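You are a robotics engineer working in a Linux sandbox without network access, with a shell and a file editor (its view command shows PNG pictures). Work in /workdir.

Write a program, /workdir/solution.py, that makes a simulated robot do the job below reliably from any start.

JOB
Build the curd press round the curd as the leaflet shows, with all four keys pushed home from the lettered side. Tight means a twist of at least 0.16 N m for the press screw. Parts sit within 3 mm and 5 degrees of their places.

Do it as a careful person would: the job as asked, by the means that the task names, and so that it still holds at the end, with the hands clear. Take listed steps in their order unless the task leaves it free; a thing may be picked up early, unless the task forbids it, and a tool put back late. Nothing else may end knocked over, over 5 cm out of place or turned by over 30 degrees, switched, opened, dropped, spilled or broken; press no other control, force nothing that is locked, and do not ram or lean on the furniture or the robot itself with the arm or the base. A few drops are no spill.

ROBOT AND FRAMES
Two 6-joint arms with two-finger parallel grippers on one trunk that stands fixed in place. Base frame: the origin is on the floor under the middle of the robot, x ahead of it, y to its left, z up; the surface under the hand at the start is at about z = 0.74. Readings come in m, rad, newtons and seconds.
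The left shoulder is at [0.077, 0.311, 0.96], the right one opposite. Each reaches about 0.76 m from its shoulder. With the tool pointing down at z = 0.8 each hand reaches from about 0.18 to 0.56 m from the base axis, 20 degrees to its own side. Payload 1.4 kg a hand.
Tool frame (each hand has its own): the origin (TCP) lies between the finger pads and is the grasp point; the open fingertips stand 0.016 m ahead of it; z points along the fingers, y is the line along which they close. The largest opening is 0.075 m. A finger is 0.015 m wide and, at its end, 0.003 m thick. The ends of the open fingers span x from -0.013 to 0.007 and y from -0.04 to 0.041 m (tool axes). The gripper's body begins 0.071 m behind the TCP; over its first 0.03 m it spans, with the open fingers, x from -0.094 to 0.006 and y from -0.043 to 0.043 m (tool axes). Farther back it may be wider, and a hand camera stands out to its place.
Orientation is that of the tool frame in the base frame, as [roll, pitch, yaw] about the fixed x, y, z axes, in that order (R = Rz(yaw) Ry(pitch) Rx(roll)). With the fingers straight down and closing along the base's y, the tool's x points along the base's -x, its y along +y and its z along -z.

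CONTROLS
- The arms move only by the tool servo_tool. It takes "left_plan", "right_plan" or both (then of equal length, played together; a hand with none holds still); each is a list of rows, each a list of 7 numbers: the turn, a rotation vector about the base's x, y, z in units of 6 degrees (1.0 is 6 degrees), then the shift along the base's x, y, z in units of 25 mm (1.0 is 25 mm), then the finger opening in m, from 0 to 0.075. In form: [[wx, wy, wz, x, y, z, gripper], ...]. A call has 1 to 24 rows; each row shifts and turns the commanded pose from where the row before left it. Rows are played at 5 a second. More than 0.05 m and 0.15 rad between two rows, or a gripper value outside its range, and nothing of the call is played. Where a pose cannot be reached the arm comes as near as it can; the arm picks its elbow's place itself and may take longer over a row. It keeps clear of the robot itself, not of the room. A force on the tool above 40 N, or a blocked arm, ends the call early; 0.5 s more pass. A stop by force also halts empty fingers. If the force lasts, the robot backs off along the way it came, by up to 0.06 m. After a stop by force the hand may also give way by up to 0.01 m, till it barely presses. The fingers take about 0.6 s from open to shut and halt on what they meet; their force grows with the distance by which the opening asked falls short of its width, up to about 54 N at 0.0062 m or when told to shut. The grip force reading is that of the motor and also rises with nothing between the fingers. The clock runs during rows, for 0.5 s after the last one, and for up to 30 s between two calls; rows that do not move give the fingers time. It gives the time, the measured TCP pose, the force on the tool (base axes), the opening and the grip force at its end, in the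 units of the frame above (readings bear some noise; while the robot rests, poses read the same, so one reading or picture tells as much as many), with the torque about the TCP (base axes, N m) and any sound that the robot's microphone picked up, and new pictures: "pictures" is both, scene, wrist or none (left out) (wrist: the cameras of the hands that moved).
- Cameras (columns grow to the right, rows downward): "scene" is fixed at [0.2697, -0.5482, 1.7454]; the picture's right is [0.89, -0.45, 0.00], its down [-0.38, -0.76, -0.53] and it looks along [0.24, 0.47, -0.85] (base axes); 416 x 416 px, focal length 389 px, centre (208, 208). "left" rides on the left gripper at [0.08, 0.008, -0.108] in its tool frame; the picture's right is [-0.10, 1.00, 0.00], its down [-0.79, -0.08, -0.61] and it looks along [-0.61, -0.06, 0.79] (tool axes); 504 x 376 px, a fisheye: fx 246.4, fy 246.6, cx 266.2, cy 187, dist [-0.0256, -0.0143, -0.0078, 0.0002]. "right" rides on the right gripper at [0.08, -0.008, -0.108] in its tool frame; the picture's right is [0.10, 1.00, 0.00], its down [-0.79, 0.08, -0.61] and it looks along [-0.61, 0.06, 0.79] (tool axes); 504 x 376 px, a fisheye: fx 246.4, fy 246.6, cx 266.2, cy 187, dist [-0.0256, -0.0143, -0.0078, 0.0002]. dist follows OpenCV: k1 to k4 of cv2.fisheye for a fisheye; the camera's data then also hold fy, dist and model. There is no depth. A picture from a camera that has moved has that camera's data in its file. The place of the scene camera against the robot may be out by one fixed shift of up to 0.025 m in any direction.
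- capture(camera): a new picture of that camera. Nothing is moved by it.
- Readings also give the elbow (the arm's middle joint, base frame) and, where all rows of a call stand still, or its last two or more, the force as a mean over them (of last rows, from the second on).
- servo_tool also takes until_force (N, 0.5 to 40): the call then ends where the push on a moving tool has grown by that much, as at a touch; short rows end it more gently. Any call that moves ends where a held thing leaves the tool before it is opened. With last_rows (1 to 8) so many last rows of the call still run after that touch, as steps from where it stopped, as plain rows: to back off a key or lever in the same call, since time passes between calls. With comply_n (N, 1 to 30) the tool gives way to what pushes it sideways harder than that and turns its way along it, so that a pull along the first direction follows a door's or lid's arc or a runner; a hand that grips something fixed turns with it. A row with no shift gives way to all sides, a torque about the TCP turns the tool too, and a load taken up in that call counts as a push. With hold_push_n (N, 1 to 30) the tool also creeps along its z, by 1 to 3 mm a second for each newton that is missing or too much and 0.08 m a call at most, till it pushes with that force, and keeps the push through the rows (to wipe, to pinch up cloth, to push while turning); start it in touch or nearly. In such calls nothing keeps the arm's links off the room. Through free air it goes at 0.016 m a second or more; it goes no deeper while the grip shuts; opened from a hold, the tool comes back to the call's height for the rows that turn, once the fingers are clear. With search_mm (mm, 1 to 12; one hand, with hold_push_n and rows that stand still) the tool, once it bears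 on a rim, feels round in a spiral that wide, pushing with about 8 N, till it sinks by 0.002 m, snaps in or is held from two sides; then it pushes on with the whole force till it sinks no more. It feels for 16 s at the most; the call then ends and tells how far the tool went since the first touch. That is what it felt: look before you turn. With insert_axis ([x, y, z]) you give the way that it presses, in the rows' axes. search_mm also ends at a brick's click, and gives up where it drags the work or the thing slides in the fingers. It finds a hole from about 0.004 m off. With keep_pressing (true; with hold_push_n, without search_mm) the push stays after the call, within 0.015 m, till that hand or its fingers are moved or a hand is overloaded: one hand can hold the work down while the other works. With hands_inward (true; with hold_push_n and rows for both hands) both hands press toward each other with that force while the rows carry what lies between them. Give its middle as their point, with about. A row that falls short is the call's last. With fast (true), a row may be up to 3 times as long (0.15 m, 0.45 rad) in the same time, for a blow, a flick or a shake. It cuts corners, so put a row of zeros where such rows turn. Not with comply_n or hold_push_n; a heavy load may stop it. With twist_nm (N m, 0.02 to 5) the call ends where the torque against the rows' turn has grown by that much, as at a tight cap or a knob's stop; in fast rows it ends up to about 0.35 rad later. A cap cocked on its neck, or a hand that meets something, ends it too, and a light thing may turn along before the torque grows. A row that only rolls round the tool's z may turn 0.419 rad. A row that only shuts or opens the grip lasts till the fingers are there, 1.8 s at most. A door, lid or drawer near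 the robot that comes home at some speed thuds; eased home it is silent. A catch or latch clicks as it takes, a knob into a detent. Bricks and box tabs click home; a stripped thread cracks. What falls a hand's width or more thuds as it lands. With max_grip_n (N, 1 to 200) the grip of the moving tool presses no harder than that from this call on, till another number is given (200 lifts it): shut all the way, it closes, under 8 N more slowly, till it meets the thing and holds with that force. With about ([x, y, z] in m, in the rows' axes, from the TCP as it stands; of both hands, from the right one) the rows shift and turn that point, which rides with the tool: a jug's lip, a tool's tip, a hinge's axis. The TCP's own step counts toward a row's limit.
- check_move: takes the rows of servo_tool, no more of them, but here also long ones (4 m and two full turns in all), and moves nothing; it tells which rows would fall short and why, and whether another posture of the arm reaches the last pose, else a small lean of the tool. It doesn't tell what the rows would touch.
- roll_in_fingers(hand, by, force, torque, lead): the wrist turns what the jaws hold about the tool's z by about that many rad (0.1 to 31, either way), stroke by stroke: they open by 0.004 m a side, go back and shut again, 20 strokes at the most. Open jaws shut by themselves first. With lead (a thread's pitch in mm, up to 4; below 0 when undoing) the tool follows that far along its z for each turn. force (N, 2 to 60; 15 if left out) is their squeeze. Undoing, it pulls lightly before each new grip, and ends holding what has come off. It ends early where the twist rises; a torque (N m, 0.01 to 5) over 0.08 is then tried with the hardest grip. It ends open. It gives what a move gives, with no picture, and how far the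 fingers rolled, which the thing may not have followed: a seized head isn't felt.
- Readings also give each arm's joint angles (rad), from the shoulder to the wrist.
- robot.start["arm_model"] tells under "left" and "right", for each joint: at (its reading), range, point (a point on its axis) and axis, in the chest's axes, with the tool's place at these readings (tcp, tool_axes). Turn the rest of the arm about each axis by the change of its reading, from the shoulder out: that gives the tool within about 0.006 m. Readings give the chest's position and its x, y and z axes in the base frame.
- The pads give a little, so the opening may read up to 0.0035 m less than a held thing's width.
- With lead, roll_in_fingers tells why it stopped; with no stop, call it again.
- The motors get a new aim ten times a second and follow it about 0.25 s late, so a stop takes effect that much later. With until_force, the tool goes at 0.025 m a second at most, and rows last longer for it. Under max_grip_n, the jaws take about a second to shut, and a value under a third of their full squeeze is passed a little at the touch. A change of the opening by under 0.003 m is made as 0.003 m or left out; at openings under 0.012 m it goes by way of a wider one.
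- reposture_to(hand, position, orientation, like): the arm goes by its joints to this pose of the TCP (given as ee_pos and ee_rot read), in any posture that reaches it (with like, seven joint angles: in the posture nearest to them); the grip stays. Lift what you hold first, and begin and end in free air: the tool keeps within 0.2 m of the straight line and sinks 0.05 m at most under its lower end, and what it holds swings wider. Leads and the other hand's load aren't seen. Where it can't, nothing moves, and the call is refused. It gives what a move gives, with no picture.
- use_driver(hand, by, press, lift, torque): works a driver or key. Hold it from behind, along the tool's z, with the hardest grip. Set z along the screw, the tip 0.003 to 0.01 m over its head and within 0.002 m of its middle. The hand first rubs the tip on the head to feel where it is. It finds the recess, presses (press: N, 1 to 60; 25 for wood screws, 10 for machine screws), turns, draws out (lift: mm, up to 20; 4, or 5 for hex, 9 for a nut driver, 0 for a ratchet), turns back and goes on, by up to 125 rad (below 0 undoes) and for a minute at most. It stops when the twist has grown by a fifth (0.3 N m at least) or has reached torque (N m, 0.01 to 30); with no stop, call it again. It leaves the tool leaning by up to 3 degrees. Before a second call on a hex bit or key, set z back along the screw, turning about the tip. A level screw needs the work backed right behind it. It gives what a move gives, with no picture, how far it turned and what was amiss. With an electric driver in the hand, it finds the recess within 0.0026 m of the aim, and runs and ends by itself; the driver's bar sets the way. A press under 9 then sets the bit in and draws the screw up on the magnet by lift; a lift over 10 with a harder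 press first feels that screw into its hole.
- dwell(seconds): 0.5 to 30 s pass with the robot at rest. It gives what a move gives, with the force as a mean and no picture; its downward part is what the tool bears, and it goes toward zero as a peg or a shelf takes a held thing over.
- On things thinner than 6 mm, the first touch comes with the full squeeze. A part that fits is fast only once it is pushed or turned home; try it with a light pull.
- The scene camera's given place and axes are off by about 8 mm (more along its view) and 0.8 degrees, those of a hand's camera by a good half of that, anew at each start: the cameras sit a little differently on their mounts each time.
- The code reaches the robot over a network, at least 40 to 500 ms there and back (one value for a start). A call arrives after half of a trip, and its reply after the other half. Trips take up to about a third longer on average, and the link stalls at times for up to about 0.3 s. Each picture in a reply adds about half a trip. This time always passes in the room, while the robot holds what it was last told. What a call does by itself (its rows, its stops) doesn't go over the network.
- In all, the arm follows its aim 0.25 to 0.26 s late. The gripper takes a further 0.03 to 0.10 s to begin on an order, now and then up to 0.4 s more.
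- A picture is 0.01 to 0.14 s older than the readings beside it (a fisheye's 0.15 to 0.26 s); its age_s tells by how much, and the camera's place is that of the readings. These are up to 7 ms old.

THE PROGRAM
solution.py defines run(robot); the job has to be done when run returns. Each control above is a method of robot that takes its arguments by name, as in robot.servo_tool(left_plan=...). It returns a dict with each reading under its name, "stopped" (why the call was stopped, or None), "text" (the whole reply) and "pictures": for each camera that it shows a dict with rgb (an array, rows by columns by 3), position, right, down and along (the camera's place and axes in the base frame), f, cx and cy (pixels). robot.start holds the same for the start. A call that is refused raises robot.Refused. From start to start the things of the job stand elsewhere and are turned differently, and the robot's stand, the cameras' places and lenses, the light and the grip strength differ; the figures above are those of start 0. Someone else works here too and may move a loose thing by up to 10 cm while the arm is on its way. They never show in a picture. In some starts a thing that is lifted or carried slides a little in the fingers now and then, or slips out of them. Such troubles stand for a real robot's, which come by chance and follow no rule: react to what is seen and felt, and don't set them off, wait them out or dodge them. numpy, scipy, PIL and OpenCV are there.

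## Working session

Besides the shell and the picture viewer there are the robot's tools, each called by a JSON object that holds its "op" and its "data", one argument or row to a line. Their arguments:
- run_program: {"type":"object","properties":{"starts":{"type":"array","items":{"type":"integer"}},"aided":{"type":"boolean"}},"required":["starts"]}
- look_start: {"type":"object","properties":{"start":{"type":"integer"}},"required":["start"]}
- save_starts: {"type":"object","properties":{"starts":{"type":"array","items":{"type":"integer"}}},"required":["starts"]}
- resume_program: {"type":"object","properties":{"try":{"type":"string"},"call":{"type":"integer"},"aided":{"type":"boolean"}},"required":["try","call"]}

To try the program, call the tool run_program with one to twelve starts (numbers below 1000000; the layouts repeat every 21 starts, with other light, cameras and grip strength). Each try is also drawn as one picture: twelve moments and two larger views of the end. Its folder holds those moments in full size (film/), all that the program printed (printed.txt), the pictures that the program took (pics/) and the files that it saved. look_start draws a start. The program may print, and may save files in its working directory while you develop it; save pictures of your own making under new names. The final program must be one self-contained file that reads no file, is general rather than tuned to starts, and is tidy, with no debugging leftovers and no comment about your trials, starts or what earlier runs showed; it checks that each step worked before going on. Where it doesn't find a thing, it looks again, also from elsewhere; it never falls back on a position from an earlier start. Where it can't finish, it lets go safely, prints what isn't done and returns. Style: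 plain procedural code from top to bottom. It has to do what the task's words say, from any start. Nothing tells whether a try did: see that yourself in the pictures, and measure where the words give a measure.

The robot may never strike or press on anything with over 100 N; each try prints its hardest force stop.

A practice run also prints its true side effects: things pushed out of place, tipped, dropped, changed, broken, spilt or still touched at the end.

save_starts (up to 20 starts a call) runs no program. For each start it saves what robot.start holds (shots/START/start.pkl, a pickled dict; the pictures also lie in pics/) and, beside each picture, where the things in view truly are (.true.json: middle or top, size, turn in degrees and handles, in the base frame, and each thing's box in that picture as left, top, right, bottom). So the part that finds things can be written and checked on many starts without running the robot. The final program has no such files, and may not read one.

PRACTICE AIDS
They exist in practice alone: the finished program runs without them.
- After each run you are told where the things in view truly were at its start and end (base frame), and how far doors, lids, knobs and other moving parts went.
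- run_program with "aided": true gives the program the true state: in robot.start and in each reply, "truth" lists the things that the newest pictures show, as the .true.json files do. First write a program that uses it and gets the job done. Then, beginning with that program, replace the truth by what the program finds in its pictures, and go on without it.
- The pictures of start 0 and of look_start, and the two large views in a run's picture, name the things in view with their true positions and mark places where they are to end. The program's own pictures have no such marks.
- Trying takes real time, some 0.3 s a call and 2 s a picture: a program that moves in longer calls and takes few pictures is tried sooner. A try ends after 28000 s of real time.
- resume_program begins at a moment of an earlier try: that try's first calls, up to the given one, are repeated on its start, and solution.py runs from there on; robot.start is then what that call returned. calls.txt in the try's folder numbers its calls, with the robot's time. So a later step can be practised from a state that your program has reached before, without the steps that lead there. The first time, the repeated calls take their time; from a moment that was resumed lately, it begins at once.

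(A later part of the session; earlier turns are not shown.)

```bash
cd /workdir; cat src/g_find.py src/h_room.py
```

```text
# ---------------------------------------------------------------- finding things

# Each colour in log(red / green), log(green / blue) and log brightness: its mean, its scatter, and how the first two go with the third.
COLOURS = {
    "pale": ((0.15, 0.32, 5.11), (0.045, 0.07, 0.28), (-0.22, -0.35)),
    "oak": ((0.32, 0.56, 4.69), (0.065, 0.11, 0.45), (-0.26, -0.24)),
    "walnut": ((0.45, 0.45, 4.13), (0.11, 0.12, 0.5), (-0.14, -0.09)),
    "white": ((0.05, 0.12, 5.25), (0.04, 0.05, 0.26), (-0.1, -0.26)),
    "red": ((0.82, 0.29, 4.31), (0.16, 0.11, 0.4), (-0.22, -0.18)),
    "blue": ((-0.2, -0.16, 4.62), (0.14, 0.11, 0.4), (-0.06, 0.05)),
    "brass": ((0.3, 1.1, 4.52), (0.09, 0.22, 0.4), (-0.29, -0.42)),
    "black": ((0.09, 0.13, 3.9), (0.07, 0.09, 0.45), (0.0, -0.05)),
    "green": ((-0.21, 0.18, 5.02), (0.07, 0.06, 0.4), (0.15, -0.15))}
PASSES_FOR = {"pale": {"oak": 0.4, "white": 0.8}, "oak": {"pale": 0.5, "walnut": 0.4}, "walnut": {"oak": 0.25, "red": 0.2}, "white": {"pale": 0.1}}


def likeness(rgb, colour):
    """How much pixels look like a colour, from 0 to 1."""
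    logs = np.log(np.asarray(rgb, np.float32) + 12)
    a, b, bright = logs[..., 0] - logs[..., 1], logs[..., 1] - logs[..., 2], logs.mean(-1)
    odds = {}
    for name, (mean, scatter, slope) in COLOURS.items():
        c = bright - mean[2]
        square = ((a - mean[0] - slope[0] * c) / scatter[0]) ** 2 + ((b - mean[1] - slope[1] * c) / scatter[1]) ** 2 + (c / scatter[2]) ** 2
        odds[name] = (1 + square / 12) ** -7.5 / float(np.prod(scatter)) ** 0.5
    return sum(odds[name] * share for name, share in {colour: 1.0, **PASSES_FOR.get(colour, {})}.items()) / sum(odds.values())


def colour_match(view, thing, T):
    """How well the colour of a thing shows on its visible faces."""
    skin = thinned(thing.form.skin, 400)
    if thing in job.trays:
        rim = thing.kind.form.points[thing.kind.form.points[:, 2] > -0.1 * MM]
        inner, outer = (pixels(view, carry(inv(view.pose) @ T, rim * scale)) for scale in (0.95, 1.09))
        both = is_clear(view, inner) & is_clear(view, outer)
        return float(np.mean(likeness(sample(view.rgb, inner), "pale") * likeness(sample(view.rgb, outer), "green") * both) / max(both.mean(), 0.1))
    skin = skin[skin[:, 2] > 46 * MM] if thing.form is SCREW else skin
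    for form, place in [(thing.form, T)] + in_the_way(thing, view):
        skin = skin[~hidden_by(form.boxes, carry(inv(place), view.pose[:3, 3]), carry(inv(place) @ T, skin), 0)]
    uv = pixels(view, carry(inv(view.pose) @ T, skin))
    uv = uv[is_clear(view, uv)]
    return float(likeness(sample(view.rgb, uv), thing.kind.colour).mean()) if len(uv) else 0.0


def silhouette(form, R, level):
    """Points round the outline, seen from above, of what reaches up to level, from the shape's middle; and their outward directions."""
    area = np.zeros((1000, 1000), np.uint8)
    boxes = (corners_of(form.boxes) - middle_of(form)) @ R.T
    for corners in boxes[boxes[..., 2].max(1) - boxes[..., 2].min() >= level * MM]:
        cv2.fillConvexPoly(area, cv2.convexHull(np.round(corners[:, :2] * 2000 + 500).astype(np.int32)), 1)
    ring = max(cv2.findContours(area, cv2.RETR_EXTERNAL, cv2.CHAIN_APPROX_NONE)[0], key=len)[:, 0]
    along = np.roll(ring, -3, 0) - np.roll(ring, 3, 0)
    some = np.linspace(0, len(ring), 36, endpoint=False).astype(int) + len(ring) // 72
    return (ring[some] - 500) / 2000, np.arctan2(along[some, 0], -along[some, 1])


def accounted_for(view):
    """Where a picture shows the room beyond the table, or parts that are already known."""
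    covered = np.zeros_like(view.clear)
    green = cv2.morphologyEx((likeness(view.rgb, "green") > 0.7).astype(np.uint8), cv2.MORPH_OPEN, np.ones((5, 5)))
    patches = [p for p in cv2.findContours(green, cv2.RETR_EXTERNAL, cv2.CHAIN_APPROX_SIMPLE)[0] if cv2.contourArea(p) > 2500]
    if patches:
        table = cv2.fillConvexPoly(covered.copy(), cv2.convexHull(np.vstack(patches)), 1)
        covered = 1 - cv2.dilate(table, np.ones((25, 25)))
    for form, T in [(thing.form, pose_of(thing)) for thing in known_things() if thing not in job.trays] + cleats():
        for box in form.boxes:
            points = carry(inv(view.pose) @ T, np.stack(np.meshgrid(*np.linspace(*box, 3).T), -1).reshape(-1, 3))
            if points[:, 2].min() > 0:
                cv2.fillConvexPoly(covered, cv2.convexHull(np.round(pixels(view, points)).astype(np.int32)), 1)
    return covered


def top_view(view, plane, cell, colour):
    """For a grid of points on a level: how much an edge shows there in each of twelve directions, and how much a colour."""
    uv = pixels(view, carry(inv(view.pose), plane))
    clear = (cv2.erode(is_clear(view, uv).astype(np.uint8), np.ones((3, 3))) > 0) & (sample(view.taken, uv) == 0)
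    rgb = sample(cv2.GaussianBlur(view.rgb, (0, 0), max(0.5, 0.3 * cell / MM)), uv).astype(np.float32)
    channels = cv2.transform(rgb, MIX)
    channels /= cv2.GaussianBlur(channels[..., 0], (0, 0), 2.0)[..., None] + 40
    du, dv = (cv2.Scharr(channels, -1, *order, scale=1 / 32) for order in ((1, 0), (0, 1)))
    cosine, sine = (du * du - dv * dv).sum(-1), (2 * du * dv).sum(-1)
    strength = np.hypot(cosine, sine) + (0.6 * EDGE_FLOOR) ** 2
    edges = [np.maximum(cosine * float(np.cos(2 * a)) + sine * float(np.sin(2 * a)), 0) / strength for a in np.arange(12) * np.pi / 12]
    return [np.where(clear, cv2.blur(edge ** 3, (3, 3)), 0.2) for edge in edges], np.where(clear, likeness(rgb, colour), 0.3)


def guesses(view, kind, R, levels, period, region, count):
    """The places within region where a top view of the picture looks most like a kind of part lying as R."""
    size = norm(kind.form.high - kind.form.low)
    cell = float(np.clip(size / 60, 1.5 * MM, 5 * MM))
    rim = int(size / 2 / cell) + 4
    xs, ys = (np.arange(a - rim * cell, b + rim * cell, cell) for a, b in zip(*region))
    yaws = np.arange(0, period, np.clip(4 * cell / size / DEG, 3, 10)) * DEG
    merit = np.zeros((len(yaws), (len(ys) - 2 * rim) // 2, (len(xs) - 2 * rim) // 2), np.float32)

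    def at(image, offset):
        j, i = rim + np.round(offset).astype(int)
        return image[i::2, j::2][:merit.shape[1], :merit.shape[2]]

    for level in levels:
        plane = np.stack(np.broadcast_arrays(xs[None], ys[:, None], (TABLE + TRAY) / 2 + level * MM), -1)
        edges, colour = top_view(view, plane, cell, kind.colour)
        points, outward = silhouette(kind.form, R, level)
        for total, yaw in zip(merit, yaws):
            for point, a in zip(points @ rz(yaw)[:2, :2].T / cell, outward + yaw):
                step = 2 * np.array([np.cos(a), np.sin(a)])
                total += at(edges[round(a / np.pi * 12) % 12], point) + 0.6 * at(colour, point - step) - 0.4 * at(colour, point + step)
    found = []
    for _ in range(count):
        k, i, j = np.unravel_index(merit.argmax(), merit.shape)
        point = plane[rim + 2 * i, rim + 2 * j]
        sight = point - view.pose[:3, 3]
        point = point + sight / sight[2] * (ground(point[None])[0] - (TABLE + TRAY) / 2) * (size < 0.28)
        found.append((merit[k, i, j] / len(levels), frame(point, rz(yaws[k]) @ R) @ frame(-middle_of(kind.form))))
        merit[np.abs(wrap(yaws - yaws[k], period * DEG)) < 20 * DEG, max(0, i - 2):i + 3, max(0, j - 2):j + 3] = 0
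    return found


def ground(points):
    """The height of the table or tray under points."""
    height = np.full(len(points), TABLE)
    for tray in job.trays:
        if tray.local is not None:
            height[(np.abs(carry(inv(tray.local), points))[:, :2] <= tray.form.high[:2]).all(1)] = TRAY
    return height


def settled(thing, T):
    """The pose in which a thing comes to rest from T, and how closely that is known."""
    form = thing.form
    if thing in job.trays or form is BASE:
        return frame([*T[:2, 3], TABLE + 45 * MM if form is BASE else TRAY], rz(yaw_of(T))), (0.2, 0.5)
    body = np.vstack([form.points, form.skin])
    centre = -8 * MM * Y if "key" in thing.name else 44 * MM * Z if form is SCREW else middle_of(form)
    for _ in range(3):
        points = carry(T, body)
        need = ground(points) - points[:, 2]
        arms = (points - carry(T, centre))[need > need.max() - 20 * MM]
        need = need[need > need.max() - 20 * MM]
        some = slice(None, None, max(1, len(need) // 250))
        tilt_x, tilt_y, rise = linprog([0, 0, 1], -np.column_stack([arms[:, 1], -arms[:, 0], np.ones(len(arms))])[some], -need[some],
                                       bounds=[(-0.12, 0.12)] * 2 + [(None, None)]).x
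        T = shifted(pivot(carry(T, centre), [tilt_x, tilt_y, 0]) @ T, rise * Z)
        if np.hypot(tilt_x, tilt_y) < 0.01:
            break
    heights = ground(np.vstack([carry(T, body) + 3 * MM * way for way in (X, -X, Y, -Y)]))
    return T, (5, 2.5) if np.ptp(heights) > 0 or form is SCREW else (1.5, 0.7) if "key" in thing.name else (0.4, 0.5)


def pad_at_rest(T):
    """The pad is alike at both ends and all round: its top is taken to be up, or toward the robot if it lies."""
    R = FLAT if abs(T[2, 2]) > 0.7 else rz(np.arctan2(T[0, 2], -T[1, 2]) % np.pi - np.pi) @ ON_SIDE
    middle = carry(T, middle_of(PAD))
    return frame([*middle[:2], ground(middle[None])[0] + 9.3 * MM], R) @ frame(-middle_of(PAD))


def lay(thing, T, yaw_doubt=4, place_doubt=5):
    """Believe that a thing lies at rest about at T."""
    T, (tilt_doubt, height_doubt) = settled(thing, pad_at_rest(T) if thing.form is PAD else T)
    M = lever(T[:3, 3] - carry(T, middle_of(thing.form)))
    attach(thing, None, T, M @ spread([tilt_doubt, tilt_doubt, yaw_doubt], [place_doubt, place_doubt, height_doubt]) @ M.T)


def overlaps(thing, T):
    """Whether a thing at T would share its room with another part."""
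    points = carry(T, thinned(thing.form.skin, 200))
    return any(inside(carry(inv(pose_of(other)), points), other.form.boxes).mean() > 0.12
               for other in known_things() if other is not thing and other not in job.trays and other.form is not HOLDER)


def evidence(view, thing, found):
    """How well a fit bears out that the thing is there, from 0 to 1, and how much that counts."""
    whole = SimpleNamespace(**{**vars(view), "clear": np.ones_like(view.clear)})
    points, tangents, weights = outline(whole, thing.form, found.pose)
    if found.length < 25:
        return 0.0, 0.0
    share = found.length / max(found.length, weights @ drawn(view, found.pose, points, tangents)[2])
    sharpness = min(1.0, 0.3 / norm(found.pose[:3, 3] - view.pose[:3, 3]))
    return found.score * min(1.0, 0.4 + colour_match(view, thing, found.pose)) - 0.003 * found.strain, (share * sharpness) ** 2


def verdict(marks):
    score, weight = np.array(marks).T
    return (score @ weight + 0.03) / (weight.sum() + 0.15)


def find(thing, views, region, least=0.37, count=6):
    """Search the views for a thing where it last was and within region; if it gets at least that mark, learn its pose."""
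    options = [] if thing.local is None else [(np.inf, pose_of(thing), views[0])]
    parent, local, thing.local = thing.parent, thing.local, None
    for view in views:
        view.pose = pose_of(view.camera)
        view.taken = accounted_for(view)
        for rest in thing.kind.rests:
            options += [(merit, T, view) for merit, T in guesses(view, thing.kind, *rest, region, count)]
    best, tried = (0.0, None), []
    for _, T, view in sorted(options, key=lambda o: -o[0]):
        if len(tried) >= 2 * count or any(norm(gap(T, U)[3:]) < 4 * MM and norm(gap(T, U)[:3]) < 6 * DEG for U in tried):
            continue
        lay(thing, T)
        if overlaps(thing, thing.local):
            continue
        tried.append(T)
        found = sighting(view, thing)
        marks = [evidence(view, thing, found)]
        if marks[0][0] < max(0.3, best[0] - 0.1):
            continue
        lay(thing, found.pose, 1.5, 1.5)
        marks += [evidence(other, thing, sighting(other, thing)) for other in views if other is not view]
        if verdict(marks) > best[0] and not overlaps(thing, thing.local):
            best = verdict(marks), thing.local
    thing.mark = best[0]
    if best[0] < least:
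        attach(thing, parent, local, spread(2, 2))
        return False
    lay(thing, best[1], 2, 2)
    for view in views:
        observe(view, thing)
    thing.lost, thing.seat = False, None
    return True


def credible(found):
    return found.score > 0.45 and found.length > 30 and found.strain < 40


def observe(view, thing):
    """Learn from a picture where a thing is, if it shows about where it is believed to be."""
    found = sighting(view, thing)
    if credible(found):
        learn(*found.lesson)


def keep_view(arm):
    """The arm's newest picture, with its camera's pose as an unknown of its own, so that it stays of use."""
    view, here = arm.view, pose_of(arm.camera)
    view.camera = add_node(None, here, np.zeros((6, 6)))
    copy = np.eye(len(job.covariance))
    copy[view.camera.slot] = sensitivity(arm.camera, here[:3, 3])
    job.covariance = copy @ job.covariance @ copy.T
    return view


def add_thing(name, side=0):
    job.things.append(add_node(None, None, np.zeros((6, 6)), name=name, kind=KINDS[name], form=KINDS[name].form, seat=None,
                               lost=True, confirmed=False, side=side, detours=0, misses=[], stopovers=[]))
    return job.things[-1]


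def find_tray(arm, tray, views):
    """Find a tray by its outline and its racked parts together, and then each of these parts in its rack."""
    racks = [(name, frame(np.array(place) * MM, R)) for name, place, R in RACKS[arm.name]]
    tray.form = laden(tray.kind.form, [(KINDS[name].form, T) for name, T in racks])
    found = any(find(tray, [view], side_region(arm, 0.3, 0.62, 0.15, 0.5)) for view in views)
    for view in views * found:
        get_bearings(view)
        observe(view, tray)
    tray.form = tray.kind.form
    if found:
        parts = [add_thing(name, arm.side) for name, _ in racks]
        for part, (_, T) in zip(parts, racks):
            attach(part, tray, T, spread([0.6, 0.6, 0.8], [1.2, 1.2, 0.4]))
            part.lost = False
        for part, view in itertools.product(parts, views):
            observe(view, part)
    return found


def table_top(views):
    """The least and the greatest x and y at which the pictures show the table."""
    grid = np.stack(np.meshgrid(np.arange(0.1, 0.8, 0.004), np.arange(-0.8, 0.8, 0.004), TABLE), -1)[:, :, 0]
    places = [pixels(view, carry(inv(pose_of(view.camera)), grid)) for view in views]
    green = sum((likeness(sample(view.rgb, uv), "green") > 0.7) & is_clear(view, uv) for view, uv in zip(views, places))
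    bare = cv2.morphologyEx((green > 1).astype(np.uint8), cv2.MORPH_OPEN, np.ones((5, 5))) > 0
    return np.percentile(np.vstack([grid[bare], *(pose_of(tray)[:3, 3] for tray in job.trays)])[:, :2], [0.2, 99.8], axis=0)


def overhang(points):
    """For each set of points, how far it reaches beyond the table's edge."""
    return np.maximum(job.top[0] - points[..., :2], points[..., :2] - job.top[1]).max((-2, -1))


def side_region(arm, near=0.24, far=0.68, inner=0.0, outer=0.6):
    return (near, min(inner * arm.side, outer * arm.side)), (far, max(inner * arm.side, outer * arm.side))


def keyhole_signs(view, base):
    """For each keyhole that a picture could show: its side of the base, how much it shows there (-1 to 1), and how much that counts."""
    view.pose, T, signs = pose_of(view.camera), pose_of(base), []
    eye = carry(inv(T), view.pose[:3, 3])
    for end, side in itertools.product(BOTH, BOTH):
        hole = np.array([100 * end, 65 * side, -18.7]) * MM
        patch = hole + np.array([[[x + dx, 0, dz] for dx in (-2, 0, 2) for dz in (-2, 0, 2)] for x in (0, -11, 11)]) * MM
        uv = pixels(view, carry(inv(view.pose) @ T, patch))
        size = 9 * MM * side * unit(eye - hole)[1] / norm(eye - hole) * view.focal[0]
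        hidden = any(hidden_by(form.boxes, carry(inv(U), view.pose[:3, 3]), carry(inv(U) @ T, hole[None]), 4 * MM)[0] for form, U in in_the_way(base, view))
        if size > 2.5 and is_clear(view, uv).all() and not hidden:
            light = sample(view.rgb, uv).mean((1, 2)) + 3
            signs.append((side, np.clip((0.85 - light[0] / light[1:].min()) / 0.15, -1, 1), size - 2))
    return signs


# ---------------------------------------------------------------- room to move

def solid(*blocks):
    return SimpleNamespace(boxes=np.array(blocks), low=np.min(blocks, (0, 1)), high=np.max(blocks, (0, 1)))


TRUNK = solid(block(280, 860, 800, 865, x=28), block(70, 70, 860, 1500, x=-30))
BEYOND_REACH = solid(*[block(400, 800, 740, top, x=near + 200, y=y) for near, top, y in ((690, 785, -400), (710, 835, -400), (740, 1000, -400), (760, 1000, 400))])
LINK = solid(block(300, 80, -40, 75, x=125))
BERTH = 50 * MM
LOOSE_ROOM = np.array([[-1.5], [1.5]]) * MM


def gripper_solid(opening):
    reach = opening / MM / 2
    return solid(*[block(8 - back, thick, top, bottom, x=(8 + back) / 2, y=s * (reach + thick / 2)) for s in BOTH
                   for back, thick, top, bottom in ((-16, 4, 2, 16), (-30, 7, -14, 2), (-50, 15, -35, -14), (-78, 24, -60, -35))],
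                 block(106, 100, -101, -60, x=-41), block(76, 76, -275, -101, x=-44), block(115, 40, -150, -100, x=48))


def gripper_balls(opening):
    """Balls, as x, y, z and radius in the tool's frame, that cover the gripper."""
    balls = [(x, s * (opening / MM / 2 + r), z, r) for s in BOTH
             for z, back, r in ((15.3, -8, 1.5), (8, -13, 2), (0, -20, 2.6), (-10, -28, 3.2), (-22, -38, 5), (-36, -54, 8), (-50, -70, 11.5))
             for x in np.linspace(back + r, 9 - r, 4)]
    balls += [(x, s * (opening / MM / 2 + y), z, 5) for s in BOTH for x, y, z in ((4, 19, -56), (-72, 19, -56), (-92, 19, -65), (-92, 5, -65))]
    balls += [(x, y, -76, 20) for x in (-78, -53, -28, -3) for y in (-34, 0, 34)]
    balls += [(-44, 0, -110, 48), (-44, 0, -160, 48), (87, 0, -117, 28), (55, 0, -128, 18), (25, 0, -135, 18)]
    return np.array(balls) * MM


def posture(arm, T):
    """The joint readings at which the tool truly is at T."""
    return joints_for(arm.side, inv(pose_of(arm.parent)) @ T) - true_joints(arm, 0)


def tool_at(arm, q):
    return pose_of(arm.parent) @ chain(arm.side, true_joints(arm, q))[2]


def arm_solids(arm, q, opening):
    axes, points, T = chain(arm.side, true_joints(arm, q))
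    shoulder = pose_of(arm.parent)
    links = [(unit(b - a), a) for a, b in zip(points[1:3], points[2:4])]
    return [(gripper_solid(opening), shoulder @ T)] + [
        (LINK, shoulder @ frame(start, np.column_stack([way, axes[1], np.cross(way, axes[1])]))) for way, start in links]


def other_arm(arm):
    return job.arms[arm is job.arms[0]]


def cleats():
    return [(solid(*CLEATS[hand]), tray.local) for hand, tray in zip(HANDS, job.trays) if tray.local is not None]


def obstacles(*but):
    """The shapes and poses of all that the arms have to keep clear of, besides each other; a lost thing counts where it last was."""
    things = [(thing.form if thing.parent or thing in (job.base, *job.trays) else solid(*thing.form.boxes + LOOSE_ROOM), pose_of(thing))
              for thing in known_things() if thing not in but]
    return things + cleats() + [(TRUNK, np.eye(4)), (BEYOND_REACH, np.eye(4))]


def box_distance(points, low, high):
    beyond = np.maximum(low.astype(np.float32) - points, points - high.astype(np.float32))
    outside = np.maximum(beyond, 0)
    return np.sqrt(np.einsum("ij,ij->i", outside, outside)) + np.minimum(np.maximum(np.maximum(beyond[:, 0], beyond[:, 1]), beyond[:, 2]), 0)


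def clearance(centres, radii, solids, far=50 * MM, floor=TABLE):
    """For each set of balls, the least distance to the table and the solids, up to far."""
    flat = centres.reshape(-1, 3).astype(np.float32)
    radii = np.broadcast_to(radii, centres.shape[:-1]).ravel().astype(np.float32)
    room = np.minimum(flat[:, 2] - floor - radii, far)
    for form, T in solids:
        corners = carry(T, corners_of([np.array([form.low, form.high])])[0])
        near = np.arange(len(flat))
        for axis in (2, 1, 0):
            near = near[np.abs(flat[near, axis] - corners[:, axis].mean()) < np.ptp(corners[:, axis]) / 2 + radii[near] + far]
        local = carry(inv(T), flat[near]).astype(np.float32)
        for box in form.boxes if len(near) else ():
            room[near] = np.minimum(room[near], box_distance(local, *box) - radii[near])
    return room.reshape(centres.shape[:-1]).min(-1, initial=far)


def arm_room(arm, q, opening, solids, load=(), **bounds):
    """The clearance of an arm at each of the postures q; load are points that ride with the tool."""
    _, points, T = chain(arm.side, true_joints(arm, q))
    balls = np.vstack([gripper_balls(opening), np.pad(np.reshape(load, (-1, 3)), ((0, 0), (0, 1)))])
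    links = [points[..., 2, :] + share * (points[..., 3, :] - points[..., 2, :]) for share in (0, 0.25, 0.5, 0.75, 1)]
    centres = np.concatenate([carry(T, balls[:, :3]), np.stack(links, -2)], -2)
    return clearance(carry(pose_of(arm.parent), centres), np.r_[balls[:, 3], [55 * MM] * 5], solids, **bounds)


def arm_gap(arm, q, solids):
    """How much more than their berth lies between an arm at each of the postures q and the solids of the other one."""
    return arm_room(arm, q, WIDE, solids, load_of(arm), far=job.berth + 30 * MM, floor=0) - job.berth


def load_of(arm):
    if arm.held is None:
        return ()
    return carry(arm.held.local, thinned(arm.held.form.points, 150))


def raised(arm, q, height, inward):
    """A posture with the tool higher up and nearer the shoulder, leaning outward as far as that takes."""
    T = tool_at(arm, q)
    across = unit(np.cross(T[:3, 3] - pose_of(arm.parent)[:3, 3], Z))
    options = posture(arm, nudged(T, np.array([[*across * lean, *(np.cross(across, Z) * inward + height * Z)] for lean in np.arange(0, 1, 0.1)])))
    possible = (leeway(options) > min(0.05, leeway(q)) - 1e-6) & (np.abs(options - q).max(1) < 1.5)
    return options[possible.argmax()] if possible.any() else q - [0, height / 0.4, 0, 0, 0, 0]


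def arch(start, over_start, over_goal, goal):
    t = np.linspace(0, 1, 16 + int(np.abs(goal - start) @ [25, 25, 20, 10, 10, 8]))[:, None]
    s = 1 - t
    return s ** 5 * start + (5 * s ** 4 * t + 10 * s ** 3 * t ** 2) * over_start + (10 * s ** 2 * t ** 3 + 5 * s * t ** 4) * over_goal + t ** 5 * goal


def route(arm, goal, opening):
    """Postures that lead clear of everything to the posture goal, arching as high as needed; None if there are none."""
    other, load, ends = other_arm(arm), load_of(arm), np.array([arm.q, goal])
    solids, screens = obstacles(arm.held), arm_solids(other, other.q, other.width)

    def rooms(q):
        return np.array([arm_room(arm, q, opening, solids, load) - 20 * MM, arm_gap(arm, q, screens)])

    at_ends = rooms(ends)[:, None]
    lifts = np.array([(0, 0), (30, 0), (60, 0), (100, 0), (70, 60), (150, 0), (140, 100), (220, 0), (200, 160)]) * MM
    overs = [[raised(arm, q, *lift) for lift in lifts] for q in ends]
    best = -7 * MM, None
    for i, j in sorted(itertools.product(range(len(lifts)), repeat=2), key=lambda pair: pair[0] ** 2 + pair[1] ** 2):
        path = arch(arm.q, overs[0][i], overs[1][j], goal)
        if leeway(path).min() < min(0.03, leeway(ends).min()) - 0.01:
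            continue
        away = norm(tool_at(arm, path)[:, None, :3, 3] - tool_at(arm, ends)[:, :3, 3])
        spare = (rooms(path) - np.minimum(0, (at_ends - 1 * MM + 0.15 * away).min(-1))).min()
        best = max(best, (spare, path), key=lambda pair: pair[0])
        if spare >= -1e-6:
            break
    return best[1]
```

```bash
cd /workdir; cat src/i_grasp.py
```

```text
# ---------------------------------------------------------------- choosing a grasp

PAD_POINT = 10 * MM
OPENING_ROOM = 9 * MM


def pinches(points, axes, width, leans=range(-48, 49, 6), skews=(0,), top=1000, spare=0):
    """Tool poses in a part's frame that close along the axes at the points (x, y, z in mm, and a cost), at many leans.

    A skewed tool comes at the part askew, with a wider span, and the part rights itself between the closing fingers.
    """
    axis, point, flip, lean, skew = map(np.array, zip(*itertools.product(axes, points, BOTH, leans, skews)))
    closing, down = axis * flip[:, None], np.where(np.abs(axis[:, 2:]) > 0.9, Y, -Z)
    R = np.stack([np.cross(closing, down), closing, down], -1) @ ry(lean * DEG)
    tool, gripped = (frame(point[:, :3] * MM, axes) @ frame(-PAD_POINT * Z) for axes in (R @ rx(skew * DEG), R))
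    bite = top - (carry(tool, [[0, s * width * MM / 2, 16 * MM] for s in BOTH])[..., 2] / MM).max(1)
    cost = point[:, 3] + np.abs(skew) / 15 + np.maximum(8 - bite, 0) / 8
    span = width + spare + 6 * np.ceil(np.abs(skew) / 12)
    return tuple(column[bite > 3] for column in (tool, gripped, np.full(len(R), width * MM), span * MM, cost))


def grasp_table(*groups):
    tool, gripped, width, span, cost = map(np.concatenate, zip(*groups))
    return SimpleNamespace(tool=tool, gripped=gripped, width=width, span=span, cost=cost)


def some_of(table, rows):
    return SimpleNamespace(**{name: column[rows] for name, column in vars(table).items()})


def unhindered(form, table):
    """Those of the grasps with which a part stays clear of the gripper's body."""
    body = gripper_balls(WIDE)
    body = body[body[:, 2] < -60 * MM]
    return some_of(table, clearance(carry(table.tool, body[:, :3]), body[:, 3], [(form, np.eye(4))], floor=-1) > 3 * MM)


ALL_ROUND = rz(np.arange(12) * np.pi / 12) @ Y
SKEWS = range(-24, 25, 6)
STEEP = range(-78, 79, 6)
KEY_GRASPS = grasp_table(pinches([(0, y, z, abs(y + 11) / 20 + (z - 2) / 10) for y in (-11, -15, -19) for z in (2, 4, 6)], [X], 16, STEEP))
GRASPS = {
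    "base": grasp_table(pinches([(x, 0, -4, abs(x) / 15) for x in (0, -12, 12)], [Y], 60.4, skews=(0, -8, 8))),
    "plate": grasp_table(pinches([(x, 0, z, abs(x) / 40) for x in (0, -15, 15, -30, 30) for z in (12, 13)], [Y], 57, skews=SKEWS, top=12)),
    "curd": grasp_table(pinches([(x, 0, z, abs(x) / 12 + (z - 20) / 20) for x in (0, -8, 8) for z in (20, 28)], [Y], 54, skews=SKEWS, top=40)),
    "side board": grasp_table(pinches([(x, 0, z, abs(x) / 50 + abs(z - 68) / 30) for x in (0, -25, 25) for z in (64, 68, 70, 72)], [Y], 14, skews=SKEWS, top=74)),
    "end board": grasp_table(pinches([(0, y, z, abs(y) / 25 + abs(z - 56) / 30) for y in (0, -12, 12) for z in (52, 56, 58, 60)], [X], 10, skews=SKEWS, top=62)),
    "follower": grasp_table(pinches([(0, 0, 22, 0), (0, 0, 26, 0.3)], ALL_ROUND, 32)),
    "pad": grasp_table(pinches([(0, 0, z, (z - 15) / 6) for z in (15, 17, 19)], ALL_ROUND, 18, STEEP),
                       pinches([(0, 4, z, 0.3) for z in (9.5, 13)], [X], 18, STEEP), pinches([(0, y, 9.5, 0.5) for y in (2, 4.5)], [Z], 19, range(108, 253, 6))),
    "upright": unhindered(UPRIGHT, grasp_table(pinches([(0, 0, z, abs(z - 100) / 100) for z in (70, 85, 100, 115, 125)], [Y], 26, range(-90, 91, 3)))),
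    "long key": KEY_GRASPS,
    "short key": KEY_GRASPS,
    "beam": grasp_table(pinches([(x, 0, z, abs(x) / 50 + (z - 11) / 40) for x in (0, -20, 20, -40, 40) for z in (11, 15, 19)], [Y], 40, skews=SKEWS, top=22)),
    "screw": grasp_table(pinches([(0, 0, 57, 0)], [Y], 14), pinches([(0, y, 55, 0.2) for y in (0, -4, 4)], [X], 56, range(-126, 127, 6), (0, -12, 12), spare=5),
                         pinches([(0, y, 12, 1.5) for y in (-2, 2)], [X], 14.2, (-99, -90, -81, 81, 90, 99)))}


def opening_for(width):
    return min(width + OPENING_ROOM, WIDE)


def rate_poses(arm, T, width, solids, rated):
    """Lower the marks in rated by how cramped the arm is with the tool at T; minus infinity where it cannot be there."""
    live = np.isfinite(rated)
    marks = np.full(rated.shape, -np.inf)
    for size in np.unique(width):
        some = live & (width == size)
        q = posture(arm, T[some])
        free = leeway(q)
        room = np.full(len(q), -1.0)
        room[free > 0.03] = arm_room(arm, q[free > 0.03], opening_for(size), solids)
        marks[some] = np.where(room > -1 * MM, -np.maximum(5 * np.maximum(0.2 - free, 0), np.maximum(1 - room / (5 * MM), 0) ** 2), -np.inf)
    return np.minimum(rated, marks)


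def ways_out(T):
    """Three directions in which the hand may leave a pose: backward, slanting and upward."""
    return np.array([unit(-T[..., :3, 2] * (1 - share) + Z * share) for share in (0, 0.5, 1)])


def rate_visit(arm, T, width, solids, rated):
    """Rate tool poses that the open hand has to get to or leave, for each of its ways out."""
    rated = rate_poses(arm, T, width, solids, rated)
    marks = np.array([rated - 0.02 * i for i in range(3)])
    for (i, way), distance in itertools.product(enumerate(ways_out(T)), (15 * MM, 45 * MM)):
        marks[i] = rate_poses(arm, shifted(T, way * distance), width, solids, marks[i])
    return marks


def rate_pick(arm, table, T, solids, way=Z):
    """Marks for taking a thing that lies at T with each grasp, and drawing it out along way."""
    tools = T @ table.tool
    marks = rate_poses(arm, shifted(tools, 25 * MM * way), table.span, [], np.where(tools[..., 2, 2] < -0.3, 0.0, -np.inf))
    return rate_visit(arm, tools, table.span, solids, marks) - table.cost / 2 - 0.3 * (1 + tools[..., 2, 2])


def rate_place(arm, table, T, before, solids):
    """Marks for bringing a thing by way of the poses before to T with each grasp, and leaving it there."""
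    tools = T @ table.gripped
    marks = np.zeros(tools.shape[:-2])
    for U in (*before, T):
        marks = rate_poses(arm, U @ table.gripped, table.width - OPENING_ROOM, solids, marks)
    return rate_visit(arm, tools, table.width, solids, marks) - table.cost / 2 - 0.3 * (1 + tools[..., 2, 2])


def seat_for(thing, on, place, R, way=-Z, depth=5, lead=(0, 0, 0), slant=(0, 0, 0), shoves=(), rest=0, drop=0, cost=0.0):
    """A place (mm) for a part on another (None: the room): how it is turned, and the way and depth that it goes in.

    With a lead, the part is offered that far aside and slanted by so many degrees, so that one corner, its toe,
    goes in first; the shoves (N), one after the other, take the toe into the seat's corner.
    With a rest, the hand lets go so many mm short of the place and then pokes the part home; with a drop, it lets it fall that far.
    """
    local, aside = frame((np.array(place) - rest * way) * MM, R), np.array(lead) * MM
    corners = carry(local, corners_of(thing.form.boxes).reshape(-1, 3))
    front = corners[corners @ way > (corners @ way).max() - 0.5 * MM]
    middle, half = (front.max(0) + front.min(0)) / 2, np.ptp(front, axis=0) / 2
    return Node(on=on, local=local, way=way, depth=(depth - rest) * MM, rest=rest * MM, drop=drop * MM, cost=cost, aside=aside,
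                slant=np.sign(aside) * slant * DEG, shoves=[-np.sign(aside) * shove for shove in shoves],
                toe=carry(inv(local), middle - np.sign(aside) * half), foot=carry(inv(local), middle), sole=carry(inv(local), front))


def moved_seat(seat, by):
    """The seat as if it lay elsewhere; its mouth moves only sideways."""
    return Node(**{**vars(seat), "local": shifted(seat.local, by), "depth": seat.depth + by @ seat.way})


def seat_pose(seat):
    return pose_of(seat.on) @ seat.local


def seat_way(seat):
    return pose_of(seat.on)[:3, :3] @ seat.way


def entry_pose(seat, deep, aside=0.0, slanted=0.0):
    """The pose of a part whose toe has gone deep past the seat's mouth, with shares of the seat's lead and slant."""
    local = pivot(carry(seat.local, seat.toe), np.cross(seat.way, seat.slant * slanted)) @ seat.local
    return pose_of(seat.on) @ shifted(local, seat.way * (deep - seat.depth) + seat.aside * aside)


def misfit(thing, seat):
    """How far a part is short of its seat, how far beside its line, and how much it is turned from it."""
    T, home, way = pose_of(thing), seat_pose(seat), seat_way(seat)
    off = carry(home, seat.foot) - carry(T, seat.foot)
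    angle = np.arccos(min(1.0, abs(T[:3, 2] @ home[:3, 2]))) if thing.name in ("pad", "screw") else norm(gap(T, home)[:3])
    return off @ way, norm(off - way * (off @ way)), angle


def sunk(thing, seat, point):
    """How far a point of a part's sole has gone past the mouth of its seat."""
    return seat.depth - (carry(seat_pose(seat), point) - carry(pose_of(thing), point)) @ seat_way(seat)


def engaged(thing, seat):
    """Whether a part is already some way into a seat."""
    short, beside, angle = misfit(thing, seat)
    return seat.on is not None and short < seat.depth - 6 * MM and beside < 3 * MM and angle < 8 * DEG


def rate_seat(arm, thing, table, seat, solids):
    entry = [entry_pose(seat, -15 * MM, 1, 1), entry_pose(seat, 0, 1, 1), entry_pose(seat, 0), entry_pose(seat, seat.depth / 2)]
    before = [pose_of(thing)] if engaged(thing, seat) else entry
    return rate_place(arm, table, seat_pose(seat), before, solids).max(0) - seat.cost


def is_roomy(form, spots, solids, room):
    """For each of the spots, whether a thing there has level ground and nothing else that far all round it."""
    points = carry(spots, thinned(form.points, 60))
    heights = np.array([ground((points + room * way).reshape(-1, 3)).reshape(points.shape[:2]) for way in (X, -X, Y, -Y)])
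    return (np.ptp(heights, axis=(0, 2)) == 0) & (clearance(points + (room + 8 * MM) * Z, 0, solids) > room + 6 * MM)


def free_spots(thing, solids):
    """Poses in which a thing could be put down on the level, clear of everything else. The stubby pad may be let go aslant."""
    form, rng, count = thing.form, np.random.default_rng(thing.detours + len(thing.misses)), 3000
    rests = np.array([R for R, _, _ in thing.kind.rests if form is not SCREW or R is not FLAT])
    R = rz(rng.uniform(0, 2 * np.pi, count)) @ rests[rng.integers(len(rests), size=count)]
    R = turn(rng.uniform(-1, 1, (count, 3)) * 15 * DEG * (form is PAD)) @ R
    middles = rng.uniform([0.34, -0.48, 0], [0.58, 0.48, 0], (count, 3))
    middles[::3, :2] = carry(thing.origin, middle_of(form))[:2] + rng.normal(0, 30 * MM, (count // 3, 2))
    spots = frame(middles, R) @ frame(-middle_of(form))
    points = carry(spots, thinned(form.points, 60))
    spots = shifted(spots, (ground(middles) - points[..., 2].min(1))[:, None] * Z)
    return spots[(points[..., 0].min(1) > 0.29) & (overhang(points) < -20 * MM) & is_roomy(form, spots, solids, 6 * MM)]


def rate_stopovers(thing, spots, seats, solids):
    """For each spot, the mark of the best way on from there to one of the seats, if need be by way of a spot that is much like it."""
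    table, marks = GRASPS[thing.name], np.full(len(spots), -6.0)
    if thing.form is PAD:
        spots = np.array([pad_at_rest(T) for T in spots])
    for arm in job.arms if seats else ():
        place = np.max([rate_seat(arm, thing, table, seat, solids) for seat in seats], 0)
        rows = best_rows(place)
        marks = np.maximum(marks, (rate_pick(arm, some_of(table, rows), spots[:, None], solids).max(0) + place[rows]).max(1, initial=-np.inf))
    return np.maximum(marks, (marks - 2 - np.linalg.norm(spots[:, None] - spots, axis=(2, 3))).max(1))


def plan_move(thing, seats):
    """The best arm and grasp to take a thing to one of the seats; else to a stopover or a free spot, to take it anew there.

    Grasps like those that have missed count for less, and so does each further detour.
    """
    solids, options = obstacles(thing), [(-np.inf, None, 0, None)]
    if thing.parent in job.arms:
        arms, picks = [thing.parent], [np.zeros(1)]
        table = grasp_table((inv(thing.local)[None], inv(thing.local)[None], [thing.parent.grip_width], [thing.parent.grip_width], [0.0]))
        options.append((-20, thing.parent, 0, seat_for(thing, None, thing.origin[:3, 3] / MM, thing.origin[:3, :3])))
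    else:
        arms, table = job.arms, GRASPS[thing.name]
        thing.origin, thing.awkward = pose_of(thing), False
        missed = sum(np.exp(-np.square((pose_of(thing) @ table.tool - T) * [2, 2, 2, 50]).sum((1, 2))) for T in thing.misses)
        picks = [rate_pick(arm, table, pose_of(thing), solids, -seat_way(thing.seat) if thing.seat else Z).max(0) - missed for arm in arms]
    detours = [(seat, rate_stopovers(thing, seat_pose(seat)[None], seats, solids)[0] - 0.7) for seat in thing.stopovers if not engaged(thing, seat)]
    for (arm, pick), (seat, onward) in itertools.product(zip(arms, picks), [] if thing.awkward else [(seat, 0) for seat in seats] + detours):
        rows = np.flatnonzero(np.isfinite(pick))
        if len(rows):
            marks = pick[rows] + rate_seat(arm, thing, some_of(table, rows), seat, solids) + onward
            options.append((marks.max(), arm, rows[marks.argmax()], seat))
    spots, toll = None, 0.5 + 0.4 * max(0, thing.detours - 1)
    for batch, enough in enumerate((-1.3, -2.2, -3, -4)):
        if max(option[0] for option in options) > enough + 0.5 - toll - min((seat.cost for seat in seats), default=0):
            break
        spots = free_spots(thing, solids) if spots is None else spots
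        some = spots[120 * batch:120 * batch + 120]
        if not len(some):
            break
        by_the_press = (np.abs(carry(inv(pose_of(job.base)), some[:, :3, 3]))[:, :2] < (0.22, 0.17)).all(1) * len(job.built) > 2
        onward = rate_stopovers(thing, some, seats, solids) - 0.3 * ~is_roomy(thing.form, some, solids, 18 * MM) - 0.4 * by_the_press
        for arm, pick in zip(arms, picks):
            rows = best_rows(pick)
            if len(rows):
                marks = rate_place(arm, some_of(table, rows), some[:, None], [shifted(some[:, None], 20 * MM * Z)], solids).max(0)
                marks += pick[rows] + onward[:, None] - toll
                k, i = np.unravel_index(marks.argmax(), marks.shape)
                options.append((marks[k, i], arm, rows[i], seat_for(thing, None, some[k, :3, 3] / MM, some[k, :3, :3])))
    mark, arm, row, seat = max(options, key=lambda option: option[0])
    if arm is None:
        lose(thing, f"no hand can take the {thing.name} to its place")
    return SimpleNamespace(mark=mark, arm=arm, grasp=some_of(table, [row]), seat=seat)


def best_rows(marks, count=30):
    """The best few grasps, and a spread of the others that are possible."""
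    order = np.argsort(-marks)[:np.isfinite(marks).sum()]
    return np.unique(np.r_[order[:count // 2], order[:len(order) // 2 + 1:max(1, len(order) // count)]])


FINGERTIPS = np.array([(x, s * y, z) for x, y, z in ((-6.3, 1.5, 14.2), (7.5, 2, 16.3), (8, 6.3, -12.7), (-41, 2, -26)) for s in BOTH]) * MM
KEY_END = -22 * MM * Y


def plan_poke(key, seat):
    """The arm, and its tool's pose when the key is home, for pushing the key with shut fingertips while the camera sees it from the side."""
    way, end = seat_way(seat), carry(seat_pose(seat), KEY_END)
    swing, lean, roll = np.array(list(itertools.product(range(-45, 46, 15), range(15, 66, 10), range(-180, 180, 15)))).T
    R = aim(np.arctan2(way[1], way[0]) / DEG + swing, lean, roll)
    shares = np.exp((way @ R) @ FINGERTIPS.T / (1.5 * MM))
    tips = shares @ FINGERTIPS / shares.sum(1, keepdims=True)
    tools, options = frame(end, R) @ frame(-tips), []
    for arm in job.arms:
        marks = np.where(tips[:, 2] > 13.5 * MM, 0.0, -np.inf)
        for back in np.linspace(-4 * MM, misfit(key, seat)[0] + 15 * MM, 3):
            marks = rate_poses(arm, shifted(tools, -back * way), np.full(len(R), -OPENING_ROOM), obstacles(key), marks)
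        marks -= (unit(carry(tools, arm.camera.local[:3, 3]) - end - 25 * MM * way) @ way) ** 2 + 0.3 * (1 - way @ R[:, :, 2].T)
        options.append((marks.max(), arm, tools[marks.argmax()]))
    mark, arm, T = max(options, key=lambda option: option[0])
    if not np.isfinite(mark):
        raise Trouble(f"no hand can push the {key.name} home")
    return arm, T
```

```bash
cd /workdir; cat src/j_move.py
```

```text
# ---------------------------------------------------------------- moving the soft arms

ROW_UNITS = np.repeat([6 * DEG, 25 * MM], 3)
WEIGHTS = {"base": 9.5, "plate": 0.3, "curd": 1.9, "side board": 0.9, "end board": 0.3, "follower": 0.4, "pad": 0.4,
           "upright": 0.7, "long key": 0.1, "beam": 1.4, "short key": 0.1, "screw": 0.8}


def give(arm, q, force, point):
    """How far the joints yield when the tool exerts a force at a point of its own frame."""
    axes, points, T = chain(arm.side, q)
    return (np.cross(axes, carry(T, point)[..., None, :] - points) * force[..., None, :]).sum(-1) / JOINT_STIFFNESS


def burden(arm, q):
    """How far the joints yield to the weight of what the hand holds."""
    if arm.held is None:
        return 0 * q
    return give(arm, q, WEIGHTS[arm.held.name] * Z, carry(arm.held.local, middle_of(arm.held.form)))


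def lose(thing, why):
    thing.lost = True
    raise Trouble(why)


def send(arm, commands, **options):
    """Have the robot play commanded postures, one a row, and see that the hand still has what it held."""
    T = chain(arm.side, np.vstack([arm.command, commands]))[2]
    steps = gap(T[:-1], T[1:])
    parts = np.maximum(norm(steps[:, :3]) / 0.149, norm(steps[:, 3:]) / 0.049).astype(int) + 1
    rows = [[*map(float, step / ROW_UNITS), float(arm.opening)] for step in np.repeat(steps / parts[:, None], parts, 0)]
    for first in range(0, len(rows), 24):
        try:
            reply = job.robot.servo_tool(**{arm.name + "_plan": rows[first:first + 24]}, **options)
        except job.robot.Refused as refusal:
            raise Trouble(f"a move of the {arm.name} arm was refused: {refusal}") from refusal
        ended = reply["stopped"] or "out of reach" in reply["text"]
        if ended:
            break
    arm.command = None if ended else commands[-1]
    take_readings(reply)
    thing = arm.held
    if thing is not None and arm.grip_width > 0 and (arm.width < 0.55 * arm.grip_width - 1 * MM or "left the tool" in (reply["stopped"] or "")):
        abandon(arm)
        raise Trouble(f"the {thing.name} slipped out of the fingers")
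    if reply["stopped"]:
        raise Trouble(f"the {arm.name} arm was stopped: {reply['stopped']}")
    if "meet the other arm" in reply["text"]:
        job.in_the_way, job.berth = other_arm(arm), job.berth + 15 * MM
        raise Trouble(f"the other arm is in the way of the {arm.name} one")


def drive(arm, postures, efforts, **options):
    """Command postures, the first being the present one, so that the joints get there with the efforts in spite of their sticking."""
    wanted, commands = postures + efforts, []
    arm.slack = np.clip((arm.command - wanted[0]) / JOINT_STICKING, -1, 1)
    for q, step in zip(wanted[1:], np.diff(wanted, axis=0)):
        arm.slack = np.clip(arm.slack + step / 0.0008, -1, 1)
        commands.append(q + arm.slack * JOINT_STICKING)
    send(arm, commands + commands[-1:], **options)


def trim(arm, start, goal):
    """Put a part of the miss at the end of a move down to the command, unless the arm hardly moved; how large the miss is.

    If that has not helped the last time, the arm is blocked, and it is taken back.
    """
    left, meant, reached, commanded = chain(arm.side, np.array([start, goal, arm.q, arm.command]))[2]
    miss = norm((reached - meant)[:3, 3])
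    if miss > max(arm.hoped, 6 * MM):
        arm.command, arm.hoped = arm.command - arm.trim, np.inf
    elif miss < max(20 * MM, norm((reached - left)[:3, 3])):
        share = np.interp(miss / MM, (2, 6, 20, 60), (0.25, 0.8, 0.3, 0.1))
        arm.trim = np.nan_to_num(joints_for(arm.side, nudged(commanded, share * gap(meant, reached))) - arm.command)
        arm.command, arm.hoped = arm.command + arm.trim, miss * (1 - share / 2) if miss > 5 * MM else np.inf
    return miss


def follow(arm, path, pace=1.0):
    """Go through free air along postures, starting and stopping gently."""
    T = chain(arm.side, path)[2]
    steps = gap(T[:-1], T[1:])
    along = np.r_[0, np.cumsum(np.maximum(norm(steps[:, :3]) / 0.14, norm(steps[:, 3:]) / 0.042) / pace + 1e-9)]
    marks = np.linspace(0, along[-1], int(along[-1] / 20) + 2)
    for start, end in zip(marks, marks[1:]):
        ramp = np.arange(1, int(end - start) + 4)
        speeds = np.minimum(np.minimum(ramp, ramp[::-1]), 3)
        ticks = start + (end - start) * np.cumsum(speeds) / speeds.sum()
        postures = np.vstack([arm.q, np.column_stack([np.interp(ticks, along, joint) for joint in path.T])])
        drive(arm, postures, burden(arm, postures))
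        if trim(arm, postures[0], postures[-1]) > 20 * MM:
            raise Trouble(f"the {arm.name} arm is held up")


def reachable(arm, T):
    q = posture(arm, T)
    if leeway(q).min() < -0.02:
        raise Trouble(f"the {arm.name} arm cannot reach far enough")
    return q


def glide(arm, T, pace=0.35):
    """Take the tool straight to T."""
    reachable(arm, T)
    path = posture(arm, between(pose_of(arm), T, 12))
    follow(arm, path[np.isfinite(path).all(1)], pace)


def land(arm, T):
    """glide, and again while the tool has come to rest too far off and is not blocked; how far off it is in the end."""
    miss = np.inf
    for _ in range(4):
        glide(arm, T)
        miss, before = norm((pose_of(arm) - T)[:3, 3]), miss
        if miss < 1.8 * MM or (miss > 0.8 * before and before > 4 * MM):
            break
    return miss


def set_fingers(arm, opening, **options):
    arm.opening = opening
    send(arm, [arm.command], **options)


def rest_pose(arm):
    return frame([0.29, 0.45 * arm.side, 1.0], aim(20 * arm.side, 5))


def go_along(arm, path, opening):
    if path is None:
        raise Trouble(f"the {arm.name} arm finds no free way")
    arm.opening = opening
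    follow(arm, path, 1.0 if arm.held is None else 0.75)


def park(arm):
    """Send an arm to its rest; if the other one bars the way, that goes to its own rest first."""
    def way_home(arm):
        return route(arm, reachable(arm, rest_pose(arm)), arm.width)

    other, path = other_arm(arm), way_home(arm)
    if path is None:
        go_along(other, way_home(other), other.opening)
        path = way_home(arm)
    go_along(arm, path, arm.opening)


def make_way(arm, postures):
    """Send the other arm to its rest if it is near where this one is going."""
    other = other_arm(arm)
    if arm_gap(arm, postures, arm_solids(other, other.q, other.width)).min() < 5 * MM:
        park(other)


def travel(arm, T, opening=None):
    """Take the tool to T round all that is in the way."""
    goal, opening = reachable(arm, T), arm.opening if opening is None else opening
    make_way(arm, goal[None])
    path = route(arm, goal, max(opening, arm.width))
    if path is None:
        park(other_arm(arm))
        path = route(arm, goal, max(opening, arm.width))
    if path is None:
        park(arm)
        path = route(arm, goal, max(opening, arm.width))
    go_along(arm, path, opening)


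# ---------------------------------------------------------------- looking

def vantages():
    """Camera poses all round the origin that have it in a part of the picture which the fingers leave free."""
    bearing, height, distance, roll, aside = np.array(list(itertools.product(
        range(0, 360, 20), (22, 35, 48, 62, 78), (0.17, 0.22, 0.29), range(-90, 91, 30), (-30, 0, 30)))).T
    sight = rz(bearing * DEG) @ ry(-(90 + height) * DEG) @ rz(-90 * DEG)
    return frame(-sight[:, :, 2] * distance[:, None], sight @ rz(roll * DEG) @ rx(-18 * DEG) @ ry(aside * DEG))


VANTAGES = vantages()


def best_view(arm, points, slant, screens=(), nearest=0.0):
    """The cost and the tool pose of the best look at points; slant gives the cost of each direction to look from."""
    cameras = shifted(VANTAGES, points.mean(0))
    tools = cameras @ inv(arm.camera.local)
    q, solids = posture(arm, tools), obstacles()
    live = (leeway(q) > 0.08) & (norm(VANTAGES[:, :3, 3]) > nearest)
    offsets = VANTAGES[live, :3, 3]
    cost = norm(offsets) / 0.15 + slant(unit(offsets)) + 0.12 * norm(q[live] - arm.q) + 2 * np.maximum(0.25 - leeway(q[live]), 0)
    eyes, which = np.unique(cameras[live, :3, 3].round(5), axis=0, return_inverse=True)
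    starts, ends, hidden = np.repeat(eyes, len(points), 0), np.tile(points, (len(eyes), 1)), False
    for form, T in solids + list(screens):
        hidden = hidden | hidden_by(form.boxes, carry(inv(T), starts), carry(inv(T), ends), -1 * MM)
    cost += 4 * np.reshape(hidden, (len(eyes), len(points))).mean(1)[which.ravel()]
    order = np.argsort(cost)
    for some in np.split(order, range(60, len(order), 60)):
        free = (arm_room(arm, q[live][some], WIDE, solids) > 19 * MM) & (arm_gap(arm, q[live][some], screens) > -5 * MM)
        if free.any():
            return cost[some[free.argmax()]], tools[live][some[free.argmax()]]
    return np.inf, None


def watch(arm, points, slant, screens):
    """Take an arm's camera to the best look at points that it can get to while the other arm stays where it is."""
    _, T = best_view(arm, points, slant, screens)
    path = None if T is None else route(arm, posture(arm, T), WIDE)
    try:
        go_along(arm, path, WIDE)
    except Trouble:
        job.in_the_way = None


def look(arm, *things):
    """Take a picture and learn from it where the things are; which of them it showed."""
    age_wobble(other_arm(arm))
    take_view(arm, job.robot.capture(camera=arm.name)["pictures"][arm.name])
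    get_bearings(arm.view)
    return [thing for thing in things if is_known(thing) and track(arm.view, thing)]


def slide_of(thing, turns, shifts):
    """The covariance of a held thing's turning about the finger pads and sliding between them."""
    M = lever(thing.local[:3, 3] - PAD_POINT * Z)
    return M @ spread(turns, shifts) @ M.T


def buried(thing, T):
    """Whether a part at T would reach farther into the press than it does in its seat."""
    if thing.seat is None or thing.seat.on is None:
        return False
    press = [(part.form, pose_of(part)) for part in (job.base, *job.built)]
    there, seated = clearance(carry(np.array([T, seat_pose(thing.seat)]), thing.form.points), 0, press)
    return there < min(seated, 0) - 2 * MM


def track(view, thing):
    """observe, allowing for the thing having slid in the fingers or been nudged if the picture fits that clearly better."""
    found = sighting(view, thing)
    if (found.score < 0.8 or found.strain > 20) and found.length > 30 and thing not in (*job.trays, *job.built):
        kept = job.covariance.copy()
        if thing.parent in job.arms:
            loosen(thing, slide_of(thing, [1, 7, 1], [5, 0.7, 5]))
        else:
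            loosen(thing, spread(4, 4) if thing.seat and thing.seat.on else spread([3, 3, 5], [6, 6, 2.5]))
        other = sighting(view, thing)
        sound = not buried(thing, other.pose) and (thing is not job.base or (other.score > 0.65 and other.length > 400))
        margin = 0.25 if thing.parent in job.trays else 0.1
        if other.score - 0.004 * other.strain > found.score - 0.004 * found.strain + margin and credible(other) and sound:
            found = other
        else:
            job.covariance = kept
    if credible(found):
        learn(*found.lesson)
    return credible(found)


def lookouts(arm, scatter):
    """Four tool poses from which an arm's camera overlooks its side of the table; with scatter, new ones each time."""
    poses = []
    for usual in ((0.42, 0.15, 1.0, -40, 20), (0.36, 0.33, 0.99, 0, 5), (0.48, 0.35, 0.98, 5, 25), (0.31, 0.33, 0.97, 0, 0)):
        x, y, z, yaw, lean = (usual + scatter * job.chance.uniform(-1, 1, (20, 5)) * (0.03, 0.05, 0.01, 15, 6)).T
        T = frame(np.column_stack([x, y * arm.side, z]), aim(yaw * arm.side, lean))
        poses.append(T[np.minimum(leeway(posture(arm, T)), 0.1).argmax()])
    return poses


def view_from(arm, T):
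    travel(arm, T, WIDE if arm.held is None else None)
    seen = look(arm, *(thing for thing in (*job.trays, job.base) if not thing.lost))
    if not job.base.lost and job.base not in seen:
        found = sighting(arm.view, job.base)
        if found.length > 300 and found.score < 0.3:
            lose(job.base, "the base is not where it was")
    return keep_view(arm)


def seek(thing):
    """Search for a thing: from above where it last was, from above that side of the table, and then from above the other."""
    last = frame([0.42, 0.33 * thing.side, TRAY]) if thing.local is None else pose_of(thing)
    for arm in sorted(job.arms, key=lambda arm: (arm.held is not None, -arm.side * last[1, 3])):
        views, poses = [], sorted(lookouts(arm, 1), key=lambda T: norm(T[:2, 3] - last[:2, 3]))
        if arm.held is None and arm.side * last[1, 3] > -0.1:
            toward = 3 * Z + job.chance.normal(0, 0.4, 3)
            _, close = best_view(arm, carry(last, thinned(thing.form.points, 24)), lambda ways: -ways @ toward, nearest=0.2)
            poses = poses if close is None else [close] + poses
        for T in poses:
            views.append(view_from(arm, T))
            if len(views) >= len(thing.kind.rests) and find(thing, views, side_region(arm, inner=-0.15), 0.37 if T is poses[-1] else 0.55):
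                thing.confirmed = norm(carry(pose_of(thing), middle_of(thing.form)) - carry(last, middle_of(thing.form))) < 12 * MM
                if thing is job.base and thing.local[:3, 0] @ last[:3, 0] < 0:
                    thing.local = thing.local @ frame(R=rz(np.pi))
                return True
    raise Trouble(f"the {thing.name} is nowhere to be seen")
```

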